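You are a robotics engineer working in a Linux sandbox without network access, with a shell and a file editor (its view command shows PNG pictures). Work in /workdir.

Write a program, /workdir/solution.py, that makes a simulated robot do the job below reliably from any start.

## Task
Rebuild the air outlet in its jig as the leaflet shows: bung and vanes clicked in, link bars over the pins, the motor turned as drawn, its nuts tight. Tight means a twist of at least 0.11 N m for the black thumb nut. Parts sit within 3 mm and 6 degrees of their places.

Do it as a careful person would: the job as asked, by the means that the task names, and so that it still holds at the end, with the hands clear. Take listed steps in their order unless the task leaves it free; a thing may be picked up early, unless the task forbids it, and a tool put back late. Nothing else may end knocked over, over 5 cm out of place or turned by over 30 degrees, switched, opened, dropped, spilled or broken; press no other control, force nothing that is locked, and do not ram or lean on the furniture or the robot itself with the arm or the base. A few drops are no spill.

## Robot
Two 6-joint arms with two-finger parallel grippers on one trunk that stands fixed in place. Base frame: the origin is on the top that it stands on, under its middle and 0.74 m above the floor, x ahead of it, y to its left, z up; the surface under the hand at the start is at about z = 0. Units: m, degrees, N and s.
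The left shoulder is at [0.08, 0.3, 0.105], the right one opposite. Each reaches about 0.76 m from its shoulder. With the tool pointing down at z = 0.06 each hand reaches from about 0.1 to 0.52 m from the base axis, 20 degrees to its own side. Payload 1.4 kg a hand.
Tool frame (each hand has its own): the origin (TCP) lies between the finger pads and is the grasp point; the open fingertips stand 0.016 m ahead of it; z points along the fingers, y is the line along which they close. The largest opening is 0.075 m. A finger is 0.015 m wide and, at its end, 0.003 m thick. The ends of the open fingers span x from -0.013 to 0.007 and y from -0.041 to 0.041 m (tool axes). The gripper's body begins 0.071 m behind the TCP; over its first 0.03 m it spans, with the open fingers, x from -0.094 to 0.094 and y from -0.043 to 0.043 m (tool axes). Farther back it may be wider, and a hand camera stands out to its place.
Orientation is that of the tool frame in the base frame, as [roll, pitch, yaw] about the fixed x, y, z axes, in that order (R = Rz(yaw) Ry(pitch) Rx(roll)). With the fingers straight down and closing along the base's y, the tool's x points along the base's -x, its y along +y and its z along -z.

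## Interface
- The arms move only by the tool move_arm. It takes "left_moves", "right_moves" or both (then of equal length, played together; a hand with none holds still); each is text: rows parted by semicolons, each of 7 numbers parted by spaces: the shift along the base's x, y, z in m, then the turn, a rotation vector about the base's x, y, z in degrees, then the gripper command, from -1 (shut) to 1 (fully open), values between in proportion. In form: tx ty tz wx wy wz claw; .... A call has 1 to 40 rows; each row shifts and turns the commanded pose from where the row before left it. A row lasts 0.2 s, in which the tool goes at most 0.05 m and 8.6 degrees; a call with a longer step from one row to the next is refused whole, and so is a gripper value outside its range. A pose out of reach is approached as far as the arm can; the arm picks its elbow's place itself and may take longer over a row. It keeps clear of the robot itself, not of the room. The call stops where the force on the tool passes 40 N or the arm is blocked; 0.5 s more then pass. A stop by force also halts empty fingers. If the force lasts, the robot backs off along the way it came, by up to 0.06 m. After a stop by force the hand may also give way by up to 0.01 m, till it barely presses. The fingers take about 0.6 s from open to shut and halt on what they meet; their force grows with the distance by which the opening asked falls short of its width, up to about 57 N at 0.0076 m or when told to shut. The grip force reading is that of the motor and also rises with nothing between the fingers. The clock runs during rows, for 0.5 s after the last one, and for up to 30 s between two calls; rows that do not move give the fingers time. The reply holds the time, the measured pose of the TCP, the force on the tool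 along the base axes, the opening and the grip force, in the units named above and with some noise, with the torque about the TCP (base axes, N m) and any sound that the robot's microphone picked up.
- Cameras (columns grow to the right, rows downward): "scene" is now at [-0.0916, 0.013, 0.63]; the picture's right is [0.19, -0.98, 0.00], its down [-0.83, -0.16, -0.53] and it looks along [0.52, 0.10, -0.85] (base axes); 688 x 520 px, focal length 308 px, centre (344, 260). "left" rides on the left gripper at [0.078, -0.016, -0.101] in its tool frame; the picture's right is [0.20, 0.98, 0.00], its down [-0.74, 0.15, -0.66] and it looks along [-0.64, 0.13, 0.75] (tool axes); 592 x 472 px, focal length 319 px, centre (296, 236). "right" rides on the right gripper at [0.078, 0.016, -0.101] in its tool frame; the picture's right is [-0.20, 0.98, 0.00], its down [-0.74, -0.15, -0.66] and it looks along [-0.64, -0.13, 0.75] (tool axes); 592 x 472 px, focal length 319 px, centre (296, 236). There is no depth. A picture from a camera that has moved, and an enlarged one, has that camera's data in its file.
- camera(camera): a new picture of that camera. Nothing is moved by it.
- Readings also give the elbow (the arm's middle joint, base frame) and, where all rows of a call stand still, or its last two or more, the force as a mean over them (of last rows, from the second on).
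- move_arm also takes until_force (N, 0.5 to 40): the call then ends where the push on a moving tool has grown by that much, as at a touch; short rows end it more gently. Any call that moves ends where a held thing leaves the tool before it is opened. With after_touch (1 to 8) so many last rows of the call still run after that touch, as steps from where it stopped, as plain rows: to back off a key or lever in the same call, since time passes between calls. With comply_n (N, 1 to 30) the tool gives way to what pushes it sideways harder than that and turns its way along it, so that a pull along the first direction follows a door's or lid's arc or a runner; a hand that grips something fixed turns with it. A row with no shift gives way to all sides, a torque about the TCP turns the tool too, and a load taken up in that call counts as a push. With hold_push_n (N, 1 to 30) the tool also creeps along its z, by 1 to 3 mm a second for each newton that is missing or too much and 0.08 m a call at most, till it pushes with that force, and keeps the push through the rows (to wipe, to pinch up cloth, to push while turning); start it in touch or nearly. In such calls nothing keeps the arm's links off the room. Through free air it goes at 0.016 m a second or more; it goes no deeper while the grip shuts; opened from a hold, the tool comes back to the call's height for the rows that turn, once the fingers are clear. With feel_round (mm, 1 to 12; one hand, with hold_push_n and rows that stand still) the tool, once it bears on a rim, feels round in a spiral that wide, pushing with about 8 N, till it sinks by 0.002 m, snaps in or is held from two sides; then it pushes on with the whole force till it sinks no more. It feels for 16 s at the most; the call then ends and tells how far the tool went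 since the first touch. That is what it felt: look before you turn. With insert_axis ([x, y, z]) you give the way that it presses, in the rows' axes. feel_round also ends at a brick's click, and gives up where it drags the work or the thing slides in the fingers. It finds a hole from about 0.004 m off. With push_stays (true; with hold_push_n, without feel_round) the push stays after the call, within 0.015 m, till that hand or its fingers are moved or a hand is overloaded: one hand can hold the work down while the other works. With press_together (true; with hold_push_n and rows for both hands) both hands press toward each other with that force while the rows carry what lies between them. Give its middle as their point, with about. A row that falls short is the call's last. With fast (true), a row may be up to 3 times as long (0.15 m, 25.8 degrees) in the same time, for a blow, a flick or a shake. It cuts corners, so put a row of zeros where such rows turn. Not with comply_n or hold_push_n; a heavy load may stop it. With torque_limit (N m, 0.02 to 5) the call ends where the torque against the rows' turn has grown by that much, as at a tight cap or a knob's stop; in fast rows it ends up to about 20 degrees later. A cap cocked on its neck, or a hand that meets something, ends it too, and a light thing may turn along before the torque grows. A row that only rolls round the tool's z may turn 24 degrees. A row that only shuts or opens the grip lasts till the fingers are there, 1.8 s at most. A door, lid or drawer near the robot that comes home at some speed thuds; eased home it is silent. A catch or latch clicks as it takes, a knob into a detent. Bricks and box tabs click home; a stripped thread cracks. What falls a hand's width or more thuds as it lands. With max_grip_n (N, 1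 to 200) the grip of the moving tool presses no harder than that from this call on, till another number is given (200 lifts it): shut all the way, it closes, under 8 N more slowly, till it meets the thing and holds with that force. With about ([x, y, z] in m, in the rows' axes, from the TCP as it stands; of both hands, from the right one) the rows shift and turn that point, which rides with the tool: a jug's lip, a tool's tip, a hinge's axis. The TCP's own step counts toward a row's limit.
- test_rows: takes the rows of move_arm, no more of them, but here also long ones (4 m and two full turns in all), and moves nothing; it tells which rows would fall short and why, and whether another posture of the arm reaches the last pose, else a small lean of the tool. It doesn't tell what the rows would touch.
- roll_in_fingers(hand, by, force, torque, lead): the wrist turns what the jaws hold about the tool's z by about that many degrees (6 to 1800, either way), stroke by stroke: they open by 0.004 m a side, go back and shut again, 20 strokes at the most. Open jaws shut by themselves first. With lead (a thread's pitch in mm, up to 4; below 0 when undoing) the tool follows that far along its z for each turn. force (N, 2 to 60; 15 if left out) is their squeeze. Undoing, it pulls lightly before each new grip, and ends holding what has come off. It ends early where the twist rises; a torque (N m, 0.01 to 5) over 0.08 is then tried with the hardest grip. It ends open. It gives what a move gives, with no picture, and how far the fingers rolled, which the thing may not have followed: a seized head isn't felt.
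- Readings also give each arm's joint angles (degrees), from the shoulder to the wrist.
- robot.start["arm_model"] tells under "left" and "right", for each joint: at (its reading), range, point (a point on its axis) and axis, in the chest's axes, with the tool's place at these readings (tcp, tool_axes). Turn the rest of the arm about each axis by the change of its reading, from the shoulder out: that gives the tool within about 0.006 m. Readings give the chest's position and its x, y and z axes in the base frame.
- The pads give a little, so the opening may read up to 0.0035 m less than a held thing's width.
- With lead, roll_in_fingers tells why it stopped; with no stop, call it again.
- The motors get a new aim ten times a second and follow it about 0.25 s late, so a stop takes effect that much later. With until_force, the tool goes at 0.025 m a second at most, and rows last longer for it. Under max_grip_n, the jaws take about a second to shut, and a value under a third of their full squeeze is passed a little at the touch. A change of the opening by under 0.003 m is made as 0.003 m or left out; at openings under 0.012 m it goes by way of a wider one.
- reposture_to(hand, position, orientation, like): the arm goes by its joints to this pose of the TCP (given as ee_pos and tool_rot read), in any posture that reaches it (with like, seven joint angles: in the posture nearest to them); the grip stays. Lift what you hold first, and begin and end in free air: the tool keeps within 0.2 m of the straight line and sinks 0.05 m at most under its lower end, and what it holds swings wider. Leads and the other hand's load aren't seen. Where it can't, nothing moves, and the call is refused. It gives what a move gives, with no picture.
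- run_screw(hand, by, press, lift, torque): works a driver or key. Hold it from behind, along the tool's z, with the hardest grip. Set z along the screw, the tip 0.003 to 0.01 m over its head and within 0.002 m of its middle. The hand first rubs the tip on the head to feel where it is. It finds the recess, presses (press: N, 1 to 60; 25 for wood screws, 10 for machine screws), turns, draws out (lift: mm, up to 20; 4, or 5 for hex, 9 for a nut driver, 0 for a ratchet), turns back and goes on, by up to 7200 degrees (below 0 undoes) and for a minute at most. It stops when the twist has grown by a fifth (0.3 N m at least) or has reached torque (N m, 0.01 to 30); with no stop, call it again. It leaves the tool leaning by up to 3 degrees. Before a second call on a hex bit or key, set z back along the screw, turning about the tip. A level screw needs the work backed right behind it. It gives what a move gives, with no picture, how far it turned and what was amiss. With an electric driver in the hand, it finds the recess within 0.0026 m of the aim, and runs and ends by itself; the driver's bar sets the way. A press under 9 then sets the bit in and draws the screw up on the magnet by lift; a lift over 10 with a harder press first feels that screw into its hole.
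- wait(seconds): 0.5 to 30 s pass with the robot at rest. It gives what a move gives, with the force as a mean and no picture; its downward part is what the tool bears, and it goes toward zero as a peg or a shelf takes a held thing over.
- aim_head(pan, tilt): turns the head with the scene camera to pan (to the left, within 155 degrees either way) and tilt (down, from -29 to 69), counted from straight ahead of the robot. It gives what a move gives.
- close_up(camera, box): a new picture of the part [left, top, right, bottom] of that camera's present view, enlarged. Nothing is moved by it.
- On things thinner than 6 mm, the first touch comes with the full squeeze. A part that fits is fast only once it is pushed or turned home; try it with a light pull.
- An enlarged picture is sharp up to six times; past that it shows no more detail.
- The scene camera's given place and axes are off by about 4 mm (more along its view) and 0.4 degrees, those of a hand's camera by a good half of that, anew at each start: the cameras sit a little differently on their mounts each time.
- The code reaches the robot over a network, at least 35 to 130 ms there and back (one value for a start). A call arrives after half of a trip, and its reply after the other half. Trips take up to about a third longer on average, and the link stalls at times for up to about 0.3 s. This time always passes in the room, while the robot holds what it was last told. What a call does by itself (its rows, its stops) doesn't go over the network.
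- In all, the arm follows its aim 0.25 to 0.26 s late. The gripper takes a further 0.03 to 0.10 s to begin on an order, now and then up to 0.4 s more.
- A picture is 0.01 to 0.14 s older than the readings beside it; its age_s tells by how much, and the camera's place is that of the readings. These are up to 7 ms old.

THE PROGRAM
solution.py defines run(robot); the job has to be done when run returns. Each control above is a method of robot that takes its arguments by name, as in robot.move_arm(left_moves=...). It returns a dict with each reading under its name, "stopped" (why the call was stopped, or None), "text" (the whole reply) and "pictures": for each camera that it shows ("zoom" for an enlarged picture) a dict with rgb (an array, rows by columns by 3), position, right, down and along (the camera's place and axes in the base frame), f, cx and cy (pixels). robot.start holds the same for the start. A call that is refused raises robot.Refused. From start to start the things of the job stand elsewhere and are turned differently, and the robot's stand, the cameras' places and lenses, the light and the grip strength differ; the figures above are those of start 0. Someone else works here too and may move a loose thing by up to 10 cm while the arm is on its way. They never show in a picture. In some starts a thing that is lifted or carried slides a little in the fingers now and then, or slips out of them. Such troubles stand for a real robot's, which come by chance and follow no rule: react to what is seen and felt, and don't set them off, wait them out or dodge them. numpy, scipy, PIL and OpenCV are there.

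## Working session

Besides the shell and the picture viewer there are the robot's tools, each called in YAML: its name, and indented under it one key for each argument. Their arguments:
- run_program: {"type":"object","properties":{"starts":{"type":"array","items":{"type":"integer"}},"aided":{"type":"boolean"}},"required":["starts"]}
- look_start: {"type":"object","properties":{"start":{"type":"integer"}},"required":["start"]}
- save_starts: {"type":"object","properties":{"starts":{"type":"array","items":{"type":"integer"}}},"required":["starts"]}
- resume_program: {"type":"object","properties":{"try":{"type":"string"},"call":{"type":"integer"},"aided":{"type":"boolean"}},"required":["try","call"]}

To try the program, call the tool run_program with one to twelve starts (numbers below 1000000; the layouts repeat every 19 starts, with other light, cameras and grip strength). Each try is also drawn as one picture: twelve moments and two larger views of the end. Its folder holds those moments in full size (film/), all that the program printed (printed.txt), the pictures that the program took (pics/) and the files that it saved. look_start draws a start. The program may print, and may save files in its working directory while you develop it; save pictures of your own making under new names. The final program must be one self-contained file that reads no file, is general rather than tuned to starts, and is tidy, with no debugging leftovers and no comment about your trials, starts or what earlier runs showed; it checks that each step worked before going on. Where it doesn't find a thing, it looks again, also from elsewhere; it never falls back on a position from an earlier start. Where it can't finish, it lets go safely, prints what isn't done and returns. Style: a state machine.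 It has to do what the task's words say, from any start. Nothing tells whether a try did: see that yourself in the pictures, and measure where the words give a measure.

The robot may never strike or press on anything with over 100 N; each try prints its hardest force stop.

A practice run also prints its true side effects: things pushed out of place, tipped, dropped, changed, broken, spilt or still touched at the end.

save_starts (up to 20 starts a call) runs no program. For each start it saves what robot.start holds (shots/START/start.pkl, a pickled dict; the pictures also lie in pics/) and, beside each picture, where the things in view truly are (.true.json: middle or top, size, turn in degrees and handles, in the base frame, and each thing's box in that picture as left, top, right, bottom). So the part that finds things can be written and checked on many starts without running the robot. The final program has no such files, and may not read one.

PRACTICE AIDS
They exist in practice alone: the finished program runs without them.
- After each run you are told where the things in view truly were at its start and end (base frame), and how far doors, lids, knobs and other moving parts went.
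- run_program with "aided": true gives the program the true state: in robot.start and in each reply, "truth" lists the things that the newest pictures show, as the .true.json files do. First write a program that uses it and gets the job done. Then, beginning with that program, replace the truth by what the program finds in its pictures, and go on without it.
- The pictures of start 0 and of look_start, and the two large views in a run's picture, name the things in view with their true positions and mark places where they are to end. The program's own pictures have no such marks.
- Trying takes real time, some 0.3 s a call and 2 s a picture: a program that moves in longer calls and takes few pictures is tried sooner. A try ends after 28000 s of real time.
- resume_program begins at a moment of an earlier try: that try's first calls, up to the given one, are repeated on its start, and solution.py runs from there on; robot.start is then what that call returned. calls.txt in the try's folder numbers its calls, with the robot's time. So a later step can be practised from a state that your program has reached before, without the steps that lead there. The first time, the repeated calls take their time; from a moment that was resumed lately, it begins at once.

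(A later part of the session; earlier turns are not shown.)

```bash
cd /workdir; cat src/g_world.py src/f_kinds.py; cat exp/dbg.py
```

```text
# ------------------------------------------------------------------------ the world

class Thing:
    """Something on the table; its pose is None while it isn't known.

    A vane that still stands on its board knows that board and its holder there.
    What has strayed may lie in any way.
    """

    def __init__(self, kind, board=None, holder=None):
        self.kind, self.board, self.holder = kind, board, holder
        self.pose = None
        self.fitted = self.fast = self.strayed = False

    @property
    def middle(self):
        return apply(self.pose, self.kind.middle)

    def shape(self):
        return (RACK if self.kind is RACKS else self.kind.model).shape.at(self.pose)


class World:
    """The things of the job, and a map of the table in cells."""

    CELL = 0.02
    XS, YS = np.arange(0.02, 0.85, CELL), np.arange(-0.96, 0.97, CELL)
    CELLS = np.stack([*np.meshgrid(XS, YS, indexing="ij"), np.zeros((len(XS), len(YS)))], -1)
    LEVELS = np.array([0, 5, 8, 17, DECK]) * MM

    def __init__(self):
        self.things = [Thing(kind) for kind in KINDS if kind is not VANES for _ in range(kind.count)]
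        self.things += [Thing(VANES, board, holder) for board in self.lost(RACKS) for holder in HOLDERS]
        self.table, self.bare = np.zeros((2,) + self.CELLS.shape[:2], bool)
        self.interest = np.ones(self.table.shape)

    def known(self, *kinds):
        return [thing for thing in self.things if thing.kind in (kinds or KINDS) and thing.pose is not None]

    def lost(self, *kinds):
        return [thing for thing in self.things if thing.kind in (kinds or KINDS) and thing.pose is None
                and not thing.board]

    @property
    def frame(self):
        return self.things[0].pose

    def clicked_in(self):
        return [thing for thing in self.things if thing.fast]

    def model(self, thing):
        """What a thing looks like: the frame with what is fast in it, a board with the vanes still on it."""
        if thing.kind is FRAMES and self.clicked_in():
            parts = join(part.shape() for part in self.clicked_in()).at(inv(thing.pose))
            return Model(FRAME.shape + parts, *FRAME.patches)
        if thing.kind is RACKS:
            return loaded_rack([vane.holder for vane in self.things if vane.board is thing])
        return thing.kind.model

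    def shapes(self, without=(), near=None, within=0.2):
        """The known things as obstacles; given a point, only those round it."""
        return join(thing.shape().mute() for thing in self.known() if thing not in without and (
            near is None or np.linalg.norm(thing.middle - near) < within + thing.kind.size / 2))

    def move(self, thing, placed):
        """Gives a thing its pose, or None, and with a board the vanes on it."""
        thing.pose = placed
        for vane in self.things:
            if vane.board is thing:
                vane.pose = None if placed is None else placed @ vane.holder

    def admit(self, thing, placed):
        """Puts a thing where it was seen, unless another stands there.  Parts within a board were misjudged."""
        kind = thing.kind
        shape, middle = kind.model.shape.at(placed), apply(placed, kind.middle)
        if any(np.linalg.norm(other.middle - middle) < min(0.025 + 0.1 * kind.size, 0.035)
               for other in self.known(kind)):
            return False
        rivals = [other for other in self.known() if not other.board
                  and min(shape.distance(apply(other.pose, other.kind.dots)).min(),
                          other.shape().distance(apply(placed, kind.dots)).min()) < -3 * MM]
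        if kind.grasps and rivals:
            return False
        for other in rivals:
            if not other.fitted and other.kind is not FRAMES:
                self.move(other, None)
        self.move(thing, placed)
        return True

    def forget(self, thing, round_):
        """Notes that a thing is not where it was, and must be somewhere round a point."""
        self.move(thing, None)
        thing.strayed = True
        self.interest = 0.02 + np.exp(-0.5 * np.sum((self.CELLS - round_)[..., :2] ** 2, 2) / 0.1 ** 2)

    def settle(self, kind, placed, eye):
        """Moves a pose along the line of sight till it rests on what is under it."""
        placed = kind.laid(placed)
        way = apply(placed, kind.middle) - eye
        low = apply(placed, kind.corners)[:, 2].min()
        ground = join(thing.shape() for thing in self.known(FRAMES, *BOARD_KINDS))
        for height in sorted(self.LEVELS, key=lambda z: abs(z - low)) if kind.grasps else [0]:
            moved = pose(way * (height - low) / way[2]) @ placed
            gap = ground.distance(apply(moved, kind.dots)).min()
            if not kind.grasps or (gap > -2 * MM and (height == 0 or gap < 2 * MM)):
                return moved
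        return placed

    def walls(self):
        """How far the table is known to reach: ahead, to the right and to the left."""
        xs, ys = (values[self.table.sum(axis) >= 5] for axis, values in ((1, self.XS), (0, self.YS)))
        return xs.max(initial=0.66), ys.min(initial=-0.46), ys.max(initial=0.46)

    def inside(self, points, margin=0.08):
        """Which points lie on the table, or so little beyond what is known of it."""
        far, right, left = self.walls()
        x, y = points[..., 0], points[..., 1]
        return (x > 0.01) & (x < far + margin) & (y > right - margin) & (y < left + margin)

    def note_table(self, picture):
        """Notes which cells a picture shows, and which of them as bare table."""
        seen = apply(inv(picture.pose), self.CELLS)
        pixels = picture.project(seen)
        shown = picture.shows(pixels, 3) & (picture.sample(pixels, picture.covered)[..., 0] == 0)
        shown &= np.linalg.norm(seen, axis=2) < picture.f / 250
        table = shown & (picture.sample(pixels, picture.colour("table", 1))[..., 0] > 0.7)
        self.table |= table
        self.bare = np.where(shown, table, self.bare)
        self.interest *= 1 - 0.9 * shown * sharpness(seen, picture.f)

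    def free_spots(self, without):
        """Middles of bare patches of the table, with the room round each."""
        points = self.CELLS + (0, 0, 0.004)
        gone = without.shape().distance(points) < 0.015
        room = np.minimum(ndimage.distance_transform_edt(np.pad(self.bare | gone, 1))[1:-1, 1:-1] * self.CELL,
                          self.shapes([without]).distance(points, most=0.12))
        return self.CELLS[room > 0.055], room[room > 0.055]


def sharpness(seen, f):
    """How well a camera makes out small things at some points in its axes, from 0 to 1."""
    return np.minimum(1, (f / 850 / np.linalg.norm(seen, axis=-1)) ** 3)


# ----------------------------------------------------- kinds of things, ways to hold them

def hand(point, yaw=0.0, tilt=0.0):
    """A tool pose that points down, but for a tilt ahead about the line along which it closes."""
    return pose(point, rot(EZ * yaw) @ rot(-EY * tilt) @ np.diag([-1.0, 1.0, -1.0]))


class Grasp:
    """The pads meet at a point of the part, some depth ahead of the TCP (mm, degrees)."""

    def __init__(self, point, depth, yaw, tilt, width, cost, roll=0, flat=True):
        self.width, self.cost, self.flat = width * MM, cost, flat
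        self.pads = pose(np.multiply(point, MM)) @ turn(EX, roll * DEG) @ hand((0, 0, 0), yaw * DEG, tilt * DEG)
        self.pose = self.pads @ shift(z=-depth * MM)
        self.opening = np.clip(self.width + 18 * MM, 34 * MM, OPEN)

    def spares(self, shape):
        """Whether the shut fingers keep off a shape of the part."""
        balls = finger_balls(self.width)
        return shape.distance(apply(self.pose, balls[:, :3]), balls[:, 3]).min() > 1 * MM


class Kind:
    """What is known beforehand of a kind of thing.

    downs: the ways in which it can lie, the usual one first.  turns: how many turns about
    its z look alike.  entry: how far over its seat it first meets the work.  push: the most
    that it is pushed home with (N).
    """

    def __init__(self, name, model, count, downs=(-EZ,), turns=1, grasps=(), entry=0.0, push=0, clicks=False):
        self.name, self.model, self.count, self.push, self.clicks = name, model, count, push, clicks
        self.grasps, self.entry, self.round = list(grasps), entry * MM, turns > 2
        self.symmetries = flat_pose(0, 0, 0, np.arange(turns) * 2 * np.pi / turns)
        corners = model.shape.triangles.reshape(-1, 3)
        self.corners = corners[ConvexHull(corners).vertices]
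        self.dots = np.r_[dots(model.shape, 50)[0], self.corners[::len(self.corners) // 16 + 1]]
        self.middle, self.size = (corners.min(0) + corners.max(0)) / 2, np.ptp(corners, axis=0).max()
        self.rests = []
        for down in unit(downs):
            axis = EY if abs(down[2]) > 0.99 else unit(np.cross(down, -EZ))
            rest = turn(axis, np.arccos(-down[2]))
            self.rests.append(shift(*-apply(rest, self.middle)[:2], -apply(rest, self.corners)[:, 2].min()) @ rest)

    def laid(self, placed):
        """The pose turned into one of the ways to lie, if it is nearly in one."""
        if self.round:
            placed = placed @ turn(EZ, np.arctan2(placed[2, 1], placed[2, 0]))
        for rest in self.rests:
            up = placed[:3, :3] @ rest[2, :3]
            if up[2] > np.cos(6 * DEG):
                middle = apply(placed, self.middle)
                return pose(middle, rot(np.cross(up, EZ))) @ pose(-middle) @ placed
        return placed

    def doubt(self, placed, *values):
        """Covariance in own axes of errors of the middle along and about the base's axes (mm, degrees)."""
        change = adjoint(pose(self.middle))
        return change @ spread(*values, of=placed) @ change.T

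    def around(self, placed, margin):
        """Points that enclose the thing with a margin."""
        ways = np.r_[np.eye(3), -np.eye(3)]
        return (apply(placed, self.corners)[:, None] + margin * ways).reshape(-1, 3)


def loaded_rack(holders):
    vanes = [("black", 2, dots(join(BLADE.at(t) for t in holders), 60))] if holders else []
    return Model(RACK.shape + join(VANE_BODY.at(t) for t in holders), *RACK.patches, *vanes)


TILTS = list(range(-180, 180, 15))
FRAMES = Kind("frame", FRAME, 1)
LEAFLETS = Kind("leaflet", LEAFLET, 1)
RACKS = Kind("vane board", loaded_rack(HOLDERS), 2)
RAIL_BOARDS = Kind("link board", RAILS, 1, turns=2)
TRAYS = Kind("motor board", TRAY, 1)
BUNGS = Kind("bung", BUNG, 1, (-EZ, (-4, 0, 1), (-2, 0, -1), EZ), 24,
             [Grasp((0, 0, 21), 11, 0, t, 16, abs(t - 7.5) / 30, flat=False) for t in TILTS], 10.6, 33, True)
VANES = Kind("vane", VANE, 8, ((0, 14, 1), (0, -14, 1)), 1,
             [Grasp((-4, 0, 39), 7, yaw, t, 3.2, abs(t - 12) / 25 + yaw / 180)
              for yaw in (0, 180) for t in range(-20, 51, 5)], 10.4, 29, True)
BARS = Kind("link bar", BAR, 2, (-EZ,), 2,
            [Grasp((0, y, 5.5 + abs(t) / 25), 12, -90, t, 12, abs(t - 5) / 30 + abs(y - 3) / 25)
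             for y in (3, -35, 41) for t in range(-25, 46, 10)], 14, 13)
MOTORS = Kind("motor", MOTOR, 1, (-EZ, EZ), 1,
              filter(lambda grasp: grasp.spares(PLUG),
                     [Grasp((0, 0, 19.5), 11, yaw, t, 35, abs(t) / 30, flat=False)
                      for yaw in range(0, 360, 12) for t in range(-24, 41, 8)]), 14.2, 9)
NUTS = Kind("nut", NUT, 2, (-EX, EZ, -EZ), 24,
            [Grasp((0, 0, 18.5), 11, 0, t, 18, 0, flat=False) for t in TILTS + [-48, -51, -54, -67, 132, 129, 126, 113]]
            + [Grasp((0, 0, 11.5), 11, 0, 0, 23, 2, roll) for roll in (90, -90)], 9.3, 5)
BOARD_KINDS = (RACKS, RAIL_BOARDS, TRAYS)
KINDS = (FRAMES, LEAFLETS, *BOARD_KINDS, BARS, MOTORS, BUNGS, NUTS, VANES)

# The leaflet's steps, in their order: what goes where in the frame's axes.
# A nut is put on where its thread begins, and wound down from there.
THREAD = 3.5
LEAFLET_STEPS = (
    [("drain bung", BUNGS, shift(*np.r_[DRAIN, DECK - 10.6] * MM))]
    + [("vane %d" % (k + 1), VANES, shift(0, y * MM, DECK * MM)) for k, y in enumerate(SLOTS)]
    + [("link bar %d" % (k + 1), BARS, shift(PIN * MM, np.mean(SLOTS[4 * k:4 * k + 4]) * MM, (DECK + 40) * MM))
       for k in (0, 1)]
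    + [("motor", MOTORS, shift(*np.r_[WELL, DECK - 11] * MM))]
    + [("nut %d" % (k + 1), NUTS, shift(x * MM, WELL[1] * MM, (DECK + EAR - 11 + THREAD) * MM))
       for k, x in enumerate(STUDS)])
# ---- development hooks (never part of the final program)
import pickle,time,sys
np.set_printoptions(precision=1,suppress=True,linewidth=200)
LOGF=open('log.txt','w'); T0=time.time(); DUMP=[]; NOTE=[0]; JOB=[None]; SAVE=[True]
def L(*a):
    j=JOB[0]; print('%4d'%CALLS[0],*a,file=LOGF,flush=True)
def six(T): return as_six(T)*np.r_[[1000]*3,[1/DEG]*3]
def note(tag,pic,*items):
    im=np.ascontiguousarray((255*(pic.rgb[:,:,::-1]/255.)**.6).astype(np.uint8))
    for sh,T in items:
        o=Outline(sh,T,pic,step=4,most=3000)
        for p,b in zip(np.round(o.pixels).astype(int),o.border): im[p[1],p[0]]=(0,0,255) if b else (0,255,255)
    NOTE[0]+=1; cv2.putText(im,'%d c%d %s'%(NOTE[0],CALLS[0],tag),(4,14),0,.5,(0,255,255),1); cv2.imwrite('n%03d.jpg'%NOTE[0],im,[1,88]); return 'n%03d'%NOTE[0]
CALLS=[0]
class Counted:
    def __init__(s,r): s.r=r; s.start=r.start; s.Refused=r.Refused
    def __getattr__(s,n):
        def f(**k):
            r=getattr(s.r,n)(**k); CALLS[0]+=1
            if r.get('heard') or r.get('stopped'): L('   !!',r.get('heard'),r.get('stopped'))
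            return r
        return f
_look=Eye.look
def look(s,*a,**k):
    p=_look(s,*a,**k); p.call=CALLS[0]; p.eye=s; return p
Eye.look=look
_locate=locate
def locate(model,picture,guess,doubt,obstacles=None,tries=1000):
    f=_locate(model,picture,guess,doubt,obstacles,tries); who=sys._getframe(1).f_code.co_name
    LAST.append((model,picture,guess,f)); return f
LAST=[]; STATE=[None]
_fit=Scout.fit
def fit(s,picture,thing,guesses,doubts,share):
    LAST.clear(); r=_fit(s,picture,thing,guesses,doubts,share); m,p,g,f=max(LAST,key=lambda x:x[3].merit); T=p.pose@f.pose
    L('   fit',thing.kind.name,'OK' if r is not None else 'NO','sup %.2f n%d col %.2f sh %.2f'%(f.support,f.count,f.colour,f.share),'at',apply(T,thing.kind.middle)*1000,'yaw %.0f up %.2f'%(yaw_of(T)/DEG,T[2,2]),'moved',six(inv(g)@f.pose),note(thing.kind.name,p,(m.shape,f.pose)))
    DUMP.append(dict(what='fit',call=p.call,eye=p.eye.name,cast=p.eye.cast,pose=p.pose,kind=thing.kind.name,T=T,sup=f.support,n=f.count,col=f.colour,share=f.share,strayed=thing.strayed,state=STATE[0],holders=[v.holder for v in s.world.things if v.board is thing],obst=[(t.kind.name,t.pose) for t in s.world.known() if t is not thing and t.board is not thing],gap=p.eye.arm and p.eye.arm.gap,mount=p.eye.arm and p.eye.mount,ok=r is not None,doubts=doubts,guesses=guesses)); return r
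Scout.fit=fit
_ff=Eye.find_frame
def ff(s,picture,model,frame,obstacles=None):
    t=s.arm.tool(); ok=_ff(s,picture,model,frame,obstacles); f=s.last; u=s.arm.tool()
    L('   frame',ok,'%.2f n%d'%(f.support,f.count),'tcp moved',(u[:3,3]-t[:3,3])*1000,rotvec(u@inv(t))/DEG,note('frame',picture,(model.shape,f.pose)) if not ok or f.support<.85 else ''); return ok
Eye.find_frame=ff
_nt=World.note_table
def nt(s,p):
    _nt(s,p); DUMP.append(dict(what='survey',call=p.call,eye=p.eye.name,cast=p.eye.cast,pose=p.pose,covered=np.packbits(p.covered))); L('  survey',p.eye.name,p.pose[:3,3]*1000,'walls',np.array(s.walls())*1000,'lost',[t.kind.name for t in s.lost()])
World.note_table=nt
_lal=Job.look_at_load
def lal(s,*d):
    h=s.hold; H=h.pose; LAST.clear(); r=_lal(s,*d); fs=[x for x in LAST if x[0] is h.thing.kind.model]; p=fs[0][1]
    L('   held',' '.join('%.2f/%.2f'%(x[3].support,x[3].colour) for x in fs),'shift',(h.placed()[:3,3]-(h.arm.tool()@H)[:3,3])*1000,rotvec(inv(H)@h.pose)/DEG,note('held',p,(fs[0][0].shape,inv(s.eye.mount)@h.pose)))
    DUMP.append(dict(what='held',call=p.call,eye=p.eye.name,cast=p.eye.cast,pose=p.pose,kind=h.thing.kind.name,H0=H,H=h.pose,mount=s.eye.mount,gap=h.arm.gap,pads=h.grasp.pads,grasp=h.grasp.pose)); return r
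Job.look_at_load=lal
def where(j):
    a=j.arm; r=a.reply; o='F%s gap %.1f'%(np.array(r[a.side+'_ft_force']),a.gap*1000)
    if j.hold and j.move: d=j.hold.placed()@inv(j.move.put); o='off %s %s '%((j.hold.placed()[:3,3]-j.move.put[:3,3])*1000,rotvec(d)/DEG)+o
    return o
for _n in ('steer','press'):
    def _w(f,n):
        def g(s,goal,*a,**k):
            f(s,goal,*a,**k); t=s.tool(); L('     ',n,('%.0f'%np.linalg.norm(a[0])) if n=='press' else (t[:3,3]-goal[:3,3])*1000,where(JOB[0]))
        return g
    setattr(Arm,_n,_w(getattr(Arm,_n),_n))
_follow=Arm.follow
def follow(s,path,rest=2,free=True,**k):
    q0=s.q.copy(); b=s.true_angles(); lag=s.lag.copy(); a0=s.motors.solve(s.aim)[0]
    _follow(s,path,rest,free,**k); DUMP.append(dict(what='follow',call=CALLS[0],side=s.side,q0=q0,begin=b,path=np.array(path),lag=lag,a0=a0,aim=s.motors.solve(s.aim)[0],q=s.q.copy(),true=s.true_angles(),free=free,state=STATE[0],F=s.reply[s.side+'_ft_force']))
Arm.follow=follow
_send=Arm.send
def send(s,aims,**k):
    try: _send(s,aims,**k)
    finally:
        if sys._getframe(1).f_code.co_name=='tighten' or 'torque_limit' in k and 0: L('      twist',s.torque*100,'yaw %.1f'%(yaw_of(s.tool())/DEG))
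Arm.send=send
for _s in State:
    if _s is State.DONE: continue
    def _w(f,n):
        def g(s):
            JOB[0]=s; STATE[0]=n; L(s.step.name,n,'t%.0f real%.0f'%(s.arm.reply['time_s'],time.time()-T0),s.arm.side,where(s))
            try: r=f(s)
            except Exception as e: L('  SETBACK',repr(e)); raise
            finally: pickle.dump(DUMP,open('dump.pkl','wb'))
            if n=='plan' and r in (State.PICK,State.INSERT,State.SET_DOWN):
                m=s.move; L('  move',m.arm.side,'final' if m.final else 'relay','cost %.1f'%m.cost,'to',m.put[:3,3]*1000,'lean %.0f>%.0f'%tuple(np.arccos(-(T@m.grasp.pose)[2,2])/DEG for T in (s.step.thing.pose,m.put)))
            if n=='survey':
                for t in s.world.things:
                    if not t.board: L('WORLD',t.kind.name,None if t.pose is None else (t.middle*1000,round(yaw_of(t.pose)/DEG)))
                l=s.world.known(LEAFLETS)
                if l: cv2.imwrite('leaf.png',s.scene.look(apply(l[0].pose@LEAN,np.array([(0,210,0),(130,210,0),(0,0,0),(130,0,0)])*MM),6).rgb[:,:,::-1])
            if n=='wind': L('      torque',s.drag[-1:],'z %.2f'%(s.step.thing.pose[2,3]*1000))
            return r
        return g
    setattr(Job,_s.name.lower(),_w(getattr(Job,_s.name.lower()),_s.name.lower()))
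def run(robot):
    j=Job(Counted(robot)); j.run(); print('calls',CALLS[0],'real %.0f'%(time.time()-T0))
```

```bash
cd /workdir; cat src/e_arm.py
```

```text
# ----------------------------------------------------------------------------- arms

class Setback(Exception):
    """Something did not go as it should."""


class Stopped(Setback):
    """The robot ended a move early."""


class Chain:
    """Kinematics of one arm.  The methods take any number of postures at once."""

    USED = [0, 1, 3, 4, 5, 6]
    JOINTS = np.array([(0, 0, 0), (20, 0, 105), (20, 0, 369), (-40, 0, 614), (-40, 0, 688), (-40, 0, 688)]) * MM
    WRIST = np.array([-44, 0, -166.3]) * MM

    def __init__(self, start, side, foot=np.eye(4), tip=np.eye(4)):
        model = start["arm_model"][side]
        self.sign = 1 if side == "left" else -1
        self.range = np.radians(model["range"])[self.USED]
        self.foot = shift(*np.round(model["point"][0][:2], 3)) @ foot
        self.points = apply(self.foot, self.JOINTS)
        self.axes = np.array([-self.sign * EZ, EY, EY, EY, -self.sign * EX, EY]) @ self.foot[:3, :3].T
        self.upright = self.foot @ pose(self.JOINTS[5], rot(self.sign * EX * 90 * DEG)) @ pose(-self.WRIST) @ tip
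        self.twists = np.zeros((6, 4, 4))
        self.twists[:, :3, :3] = np.cross(np.eye(3), self.axes[:, None])
        self.twists[:, :3, 3] = np.cross(self.points, self.axes)

    def links(self, q):
        """How each link has moved from the upright posture."""
        angle = np.asarray(q)[..., None, None]
        t = np.eye(4) + np.sin(angle) * self.twists + (1 - np.cos(angle)) * (self.twists @ self.twists)
        for k in range(1, 6):
            t[..., k, :, :] = t[..., k - 1, :, :] @ t[..., k, :, :]
        return t

    def tool(self, q):
        return self.links(q)[..., 5, :, :] @ self.upright

    def joints(self, links):
        return np.einsum("...kij,kj->...ki", links[..., :3, :3], self.points) + links[..., :3, 3]

    def jacobian(self, q):
        links = self.links(q)
        tool = links[..., 5, :, :] @ self.upright
        axes = np.einsum("...kij,kj->...ki", links[..., :3, :3], self.axes)
        swing = np.cross(axes, tool[..., None, :3, 3] - self.joints(links))
        return tool, np.concatenate([swing, axes], -1).swapaxes(-1, -2)

    def balls(self, q, gap, load=np.zeros((0, 4))):
        """Middles and radii of the balls that cover the arm, its gripper and a load (balls in tool axes)."""
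        links = self.links(q)
        frames = [links[..., k, :, :] @ self.foot for k in range(5)] + [links[..., 5, :, :] @ self.upright]
        groups = [np.multiply(g, (MM, MM * self.sign, MM, MM)) for g in LINK_BALLS + [GRIPPER_BALLS]]
        groups += [FINGER_BALLS, load]
        middles = [g[:, :3] @ t[..., :3, :3].swapaxes(-1, -2) + t[..., None, :3, 3]
                   for g, t in zip(groups, frames + frames[-1:] * 2)]
        middles[6] += np.multiply.outer(gap, np.sign(FINGER_BALLS[:, 1:2]) / 2) * frames[5][..., None, :3, 1]
        return np.concatenate(middles, -2), np.concatenate(groups)[:, 3]

    def solve(self, goals):
        """Joint angles for tool poses, elbow up, and how far they keep from their limits."""
        moved = inv(self.foot) @ goals @ inv(self.upright) @ self.foot
        x, y, z = np.moveaxis(moved[..., :3, :3] @ self.JOINTS[5] + moved[..., :3, 3], -1, 0)
        bearing = np.arctan2(y, x)
        c, s = np.cos(bearing)[..., None], np.sin(bearing)[..., None]
        first, second, third = np.moveaxis(moved[..., :3, :3], -2, 0) * -self.sign
        first, second = c * first + s * second, c * second - s * first
        pitch = np.arctan2(first[..., 1], third[..., 1])
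        sway = np.arccos(np.clip(-self.sign * second[..., 1], -1, 1))
        roll = np.arctan2(second[..., 0], -second[..., 2])
        shoulder, elbow, knuckle, wrist = self.JOINTS[1:5] @ (1, 0, 1j)
        upper, fore = elbow - shoulder, knuckle - elbow
        reach = np.hypot(x, y) + 1j * z - (wrist - knuckle) * np.exp(-1j * pitch) - shoulder
        cosine = (abs(reach) ** 2 - abs(upper) ** 2 - abs(fore) ** 2) / abs(2 * upper * fore)
        bend = np.angle(fore / upper) + np.arccos(np.clip(cosine, -1, 1))
        lean = np.angle((upper + fore * np.exp(-1j * bend)) / reach)
        q = np.stack([-self.sign * bearing, lean, bend, wrap(pitch - lean - bend), sway, roll], -1)
        room = np.minimum(q - self.range[:, 0], self.range[:, 1] - q).min(-1)
        return q, np.minimum(room, 2 * (0.96 - cosine))


class Calibration:
    """How an arm differs from its readings, learnt from its camera's views of the frame.

    The unknowns, six each: the place of its foot, that of its tip, the joints' offsets,
    their sag, which grows with the tool's lever, and a rest that fades as the arm moves on.
    """

    PLAY = np.array([0.19, 0.07, 0.07, 0.07, 0.16, 0.08]) * DEG
    REST = 0.12 * DEG

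    def __init__(self, start, side):
        self.start, self.side = start, side
        self.chain = Chain(start, side)
        self.foot = self.chain.foot
        self.x = np.zeros(30)
        self.doubt = block_diag(spread(11, 11, 7, 0.7, 0.7, 0.9), spread(0.5, 0.5, 0.5, 0.2, 0.2, 0.2),
                                *(np.eye(6) * v ** 2 for v in (2 * DEG, 1.5 * DEG, self.REST)))
        self.slack = np.zeros(6)

    def error(self, q, slack):
        offsets, sag, rest = self.x[12:].reshape(3, 6)
        return offsets + sag * self.chain.jacobian(q)[1][..., 2, :] + rest - self.PLAY * slack

    def moved(self, by):
        self.slack = np.clip(self.slack + by / self.PLAY, -1, 1)
        kept = np.exp(-np.abs(by).max() / (30 * DEG))
        self.x[24:] *= kept
        self.doubt[24:] *= kept
        self.doubt[:, 24:] *= kept
        self.doubt[24:, 24:] += np.eye(6) * (1 - kept ** 2) * self.REST ** 2

    def expect(self, q, mount, thing):
        """A thing's pose in the camera's axes, and how it changes with the unknowns."""
        def motion(origin):
            return adjoint(inv(thing) @ origin)

        tool, jacobian = self.chain.jacobian(q + self.error(q, self.slack))
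        joints = motion(pose(tool[:3, 3])) @ jacobian
        return inv(tool @ mount) @ thing, -np.hstack([motion(self.foot), motion(tool), joints,
                                                      joints * jacobian[2], joints])

    def observe(self, q, mount, frame, fit):
        noise = fit.covariance + spread(0.05, 0.05, 0.05, 0.02, 0.02, 0.02)
        before = self.x
        for _ in range(3):
            seen, slope = self.expect(q, mount, frame)
            gain = self.doubt @ slope.T @ np.linalg.inv(slope @ self.doubt @ slope.T + noise)
            self.x = before + gain @ (as_six(inv(seen) @ fit.pose) + slope @ (self.x - before))
            self.chain = Chain(self.start, self.side, offset(self.x[:6]), offset(self.x[6:12]))
        self.doubt = self.doubt - gain @ slope @ self.doubt
        self.doubt = (self.doubt + self.doubt.T) / 2


class Arm:
    """One arm: what it reads, what it was last told, and how its joints trail that.

    A joint comes to rest a dead band short of its aim, so each aim is set that much
    ahead of the angle wanted.  The band and a bias are learnt from every free move.
    Tool poses given to or by an arm are true ones, as far as the calibration knows.
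    """

    BAND = np.array([0.5, 1.1, 1.0, 1.5, 1.15, 0.95]) * DEG
    STIFFNESS = np.array([80, 80, 80, 10, 10, 10])

    def __init__(self, robot, side):
        self.robot, self.side = robot, side
        self.motors, self.calibration = Chain(robot.start, side), Calibration(robot.start, side)
        self.q, self.claw = np.radians(robot.start[side + "_joint angles"])[Chain.USED], 1.0
        self.lag = np.c_[np.zeros(6), self.BAND]
        self.lag_doubt = np.eye(2) * (self.BAND[:, None, None] * 0.4) ** 2
        self.clicked = False
        self.take(robot.start)
        self.aim = self.motors.tool(self.q)

    def take(self, reply):
        """Takes the readings; the finer ones of the tool's place sharpen the angles."""
        q = np.radians(reply[self.side + "_joint angles"])[Chain.USED]
        tool, jacobian = self.motors.jacobian(q)
        swing, miss = jacobian[:3], reply[self.side + "_ee_pos"] - tool[:3, 3]
        self.set_angles(q + swing.T @ np.linalg.solve(swing @ swing.T + 0.02 * np.eye(3), miss))
        self.gap = reply[self.side + "_finger_gap"]
        self.torque = np.array(reply[self.side + "_wrist_torque"])
        self.clicked |= any(word in str(reply.get("heard")) for word in ("snap", "click"))
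        self.reply = reply

    def set_angles(self, q):
        self.calibration.moved(q - self.q)
        self.q = q

    @property
    def chain(self):
        return self.calibration.chain

    def true_angles(self):
        return self.q + self.calibration.error(self.q, self.calibration.slack)

    def tool(self):
        return self.chain.tool(self.true_angles())

    def balls(self):
        return self.chain.balls(self.true_angles(), self.gap)

    def postures(self, tools):
        path, room = self.chain.solve(np.array(tools))
        if room.min() < 0:
            raise Setback("the %s arm does not reach there" % self.side)
        return path

    def steer(self, goal, step=6 * MM, **options):
        """Moves the tool along a straight line."""
        first = self.tool()
        move, twist = goal[:3, 3] - first[:3, 3], rotvec(goal @ inv(first))
        n = int(max(np.linalg.norm(move) / step, np.linalg.norm(twist) * 0.2 / step)) + 1
        self.follow(self.postures([pose(first[:3, 3] + s * move, rot(s * twist) @ first[:3, :3])
                                   for s in np.arange(1, n + 1) / n]), **options)

    def approach(self, goal, run_up, distance, angle, tries=3):
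        """Steers to a pose.  Joints stick in small moves, so a miss is mended with a new run-up."""
        for k in range(tries):
            if close_to(self.tool(), goal, distance, angle):
                break
            if np.linalg.norm(goal[:3, 3] - self.tool()[:3, 3]) < 0.6 * np.linalg.norm(run_up) or k:
                self.steer(pose(-run_up) @ goal)
            self.steer(goal)

    def travel(self, way):
        """Goes from posture to posture, slowing down at each."""
        path = []
        for a, b in zip(way, way[1:]):
            tips = self.chain.tool(np.linspace(a, b, 6))[:, :3, 3]
            length = np.linalg.norm(np.diff(tips, axis=0), axis=1).sum()
            s = np.linspace(0, 1, int(max(length / 0.022, np.abs(b - a).max() / (5 * DEG))) + 3)[1:, None]
            path += list(a + (b - a) * (s - 0.11 * np.sin(2 * np.pi * s)))
        self.follow(np.array(path), rest=3)

    def send(self, aims, **options):
        """Moves the aim through some poses."""
        rows = []
        for aim in aims:
            move, twist = aim[:3, 3] - self.aim[:3, 3], rotvec(aim @ inv(self.aim)) / DEG
            n = int(max(np.linalg.norm(move) / 0.048, np.linalg.norm(twist) / 8.3)) + 1
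            row = np.r_[move / n, twist / n, self.claw].round(5)
            rows += [" ".join("%.5f" % v for v in row)] * n
            self.aim = pose(self.aim[:3, 3] + n * row[:3], rot(n * row[3:6] * DEG) @ self.aim[:3, :3])
        for k in range(0, len(rows), 40):
            self.take(self.robot.move_arm(**{self.side + "_moves": ";".join(rows[k:k + 40])}, **options))
            stopped = self.reply["stopped"]
            if stopped:
                self.lose_aim("the measured one" in stopped)
                raise Stopped(stopped)

    def lose_aim(self, at_tool):
        """After a stop the aim is where the tool is, or else it is set there."""
        self.aim = self.motors.tool(self.q)
        if not at_tool:
            self.take(self.robot.reposture_to(
                hand=self.side, position=self.aim[:3, 3].tolist(), like=self.reply[self.side + "_joint angles"],
                orientation=Rotation.from_matrix(self.aim[:3, :3]).as_euler("xyz", degrees=True).tolist()))
        self.lag[:, 0] = 0
        self.lag_doubt[:, 0, 0] += (1.5 * self.BAND) ** 2

    def follow(self, path, rest=2, free=True, **options):
        """Goes through true postures, with all joints starting and arriving together."""
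        begin = self.true_angles()
        steps = np.diff(np.vstack([begin, path]), axis=0)
        ways = np.clip(steps * min(len(steps), 4) / (0.12 * DEG), -1, 1) ** 3
        slack = self.calibration.slack + (ways - self.calibration.slack) * np.abs(ways)
        angles = path - self.calibration.error(self.q + path - begin, slack)
        leads = self.lag[:, 0] + self.lag[:, 1] * ways
        aims = np.vstack([self.q + leads[0], angles + leads] + [angles[-1] + leads[-1]] * rest)
        aims = np.clip(aims, *(self.chain.range + (0.01, -0.01)).T)
        before = self.q
        self.send(self.motors.tool(aims), **options)
        if free:
            last_leg = np.abs(np.sum(steps * (np.cumprod((steps * steps[-1] > 0)[::-1], 0)[::-1]), 0))
            self.learn(aims[-1], ways[-1], np.minimum(last_leg, np.abs(self.q - before) + last_leg / 2),
                       np.abs(steps).sum(0))

    def press(self, goal, force, point=None):
        """Leans on something: aims as far past a tool pose as gives a force (N) at a point."""
        wanted = self.postures(goal)
        tool, jacobian = self.chain.jacobian(wanted)
        lever = np.zeros(3) if point is None else point - tool[:3, 3]
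        give = jacobian.T @ np.r_[force, np.cross(lever, force)] / self.STIFFNESS
        ways = np.linalg.lstsq(jacobian, np.r_[unit(force), 0, 0, 0], rcond=0.01)[0] * 2 * MM
        lead = self.lag[:, 0] + self.lag[:, 1] * np.clip(ways / (0.12 * DEG), -1, 1) ** 3
        aim = self.motors.tool(self.q + wanted - self.true_angles() + give + lead)
        self.send([self.aim @ offset(as_six(inv(self.aim) @ aim) * s) for s in (1 / 3, 2 / 3, 1, 1)])

    def learn(self, aim, ways, last_leg, travel):
        for j in range(6):
            doubt, h = self.lag_doubt[j], np.array([1.0, ways[j]])
            doubt += np.diag([0.02, 0.015]) * self.BAND[j] ** 2 * min(travel[j] / (5 * DEG) + 0.15, 1.5)
            if abs(ways[j]) == 1 and last_leg[j] > 0.15 * DEG:
                noise = (0.1 * self.BAND[j]) ** 2 * (1 + (0.5 * DEG / last_leg[j]) ** 2)
                miss = aim[j] - self.q[j] - h @ self.lag[j]
                gain = doubt @ h / max(h @ doubt @ h + noise, (miss / 3) ** 2)
                self.lag[j] += gain * miss
                doubt -= np.outer(gain, h @ doubt)
        self.lag[:, 1] = np.clip(self.lag[:, 1], 0.3 * self.BAND, 2.2 * self.BAND)

    def grip(self, gap, **options):
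        self.claw = float(np.clip(2 * gap / OPEN - 1, -1, 1))
        self.send([self.aim] * 2, **options)


class Eye:
    """A camera.  On a hand, its true place follows from the calibration and from its fingers."""

    def __init__(self, robot, name, arm=None):
        self.robot, self.name, self.arm = robot, name, arm
        self.whole = Picture(robot.start["pictures"][name])
        self.cast = self.whole.cast()
        if arm:
            self.mount = self.told_mount = inv(arm.motors.tool(arm.q)) @ self.whole.pose
            self.whole.mask(fingers(0.04).at(inv(self.mount)), 5 * MM)

    def pose(self):
        return self.arm.tool() @ self.mount if self.arm else self.whole.pose

    def look(self, points=None, most=4.0):
        """A new picture, enlarged so far that it just holds the points (base axes)."""
        size = self.whole.size
        if points is not None:
            pixels = np.clip(self.whole.project(apply(inv(self.pose()), points)), 0, size)
            low, high = pixels.min(0), pixels.max(0)
            half = size / 2 * max(np.max((high - low) / size), 1 / most)
            middle = np.clip((low + high) / 2, half, size - half)
        if points is None or half[0] > 0.45 * size[0]:
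            picture = Picture(self.robot.camera(camera=self.name)["pictures"][self.name])
        else:
            frame = [int(v) for v in np.r_[middle - half, middle + half]]
            picture = Picture(self.robot.close_up(camera=self.name, box=frame)["pictures"]["zoom"])
        picture.tints -= np.float32(self.cast)
        if self.arm:
            self.arm.set_angles(self.arm.motors.solve(picture.pose @ inv(self.told_mount))[0])
            picture.pose = self.pose()
            picture.hide(fingers(self.arm.gap).at(inv(self.mount)))
        return picture

    def find_mount(self):
        """Finds where the camera sits from its view of the open fingers."""
        shape, told = fingers(self.arm.gap), inv(self.told_mount)
        picture = self.look(apply(self.arm.tool(), np.array([(0, -52, 22), (0, 52, 22), (0, 0, -20)]) * MM))
        picture.cover = Shape()
        doubt = spread(2.5, 2.5, 2.5, 0.25, 0.25, 0.25)
        fits = [fit_shape(shape, [picture], told @ shift(*start), doubt, reach=(20, 12, 8, 4, 3), prior=told)
                for start in 3 * MM * np.vstack([(0, 0, 0), np.eye(3), -np.eye(3)])]
        fit = max(fits, key=lambda f: f.support)
        if fit.support > 0.6:
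            self.mount = inv(fit.pose)
        return fit.support > 0.6

    def find_frame(self, picture, model, frame, obstacles):
        """Fits the frame in a picture just taken and, if it fits, learns from that."""
        calibration = self.arm.calibration
        guess, slope = calibration.expect(self.arm.q, self.mount, frame)
        doubt = slope @ calibration.doubt @ slope.T
        wide = 4 * doubt + spread(2, 2, 2, 1, 1, 1)
        fit = fit_shape(model.shape, [picture], guess, wide, obstacles, (10, 6, 4, 3))
        if fit.support < 0.8 or np.trace(doubt[:3, :3]) > (5 * MM) ** 2:
            other = locate(model, picture, guess, doubt + spread(2, 2, 2, 0.7, 0.7, 0.7), obstacles, 2500)
            other = fit_shape(model.shape, [picture], other.pose, wide, obstacles, (4, 3))
            fit = max(fit, other, key=lambda f: f.support)
        self.last = fit
        if fit.support < 0.65 or fit.count < 40:
            return False
        calibration.observe(self.arm.q, self.mount, frame, fit)
        picture.pose = self.pose()
        return True
```

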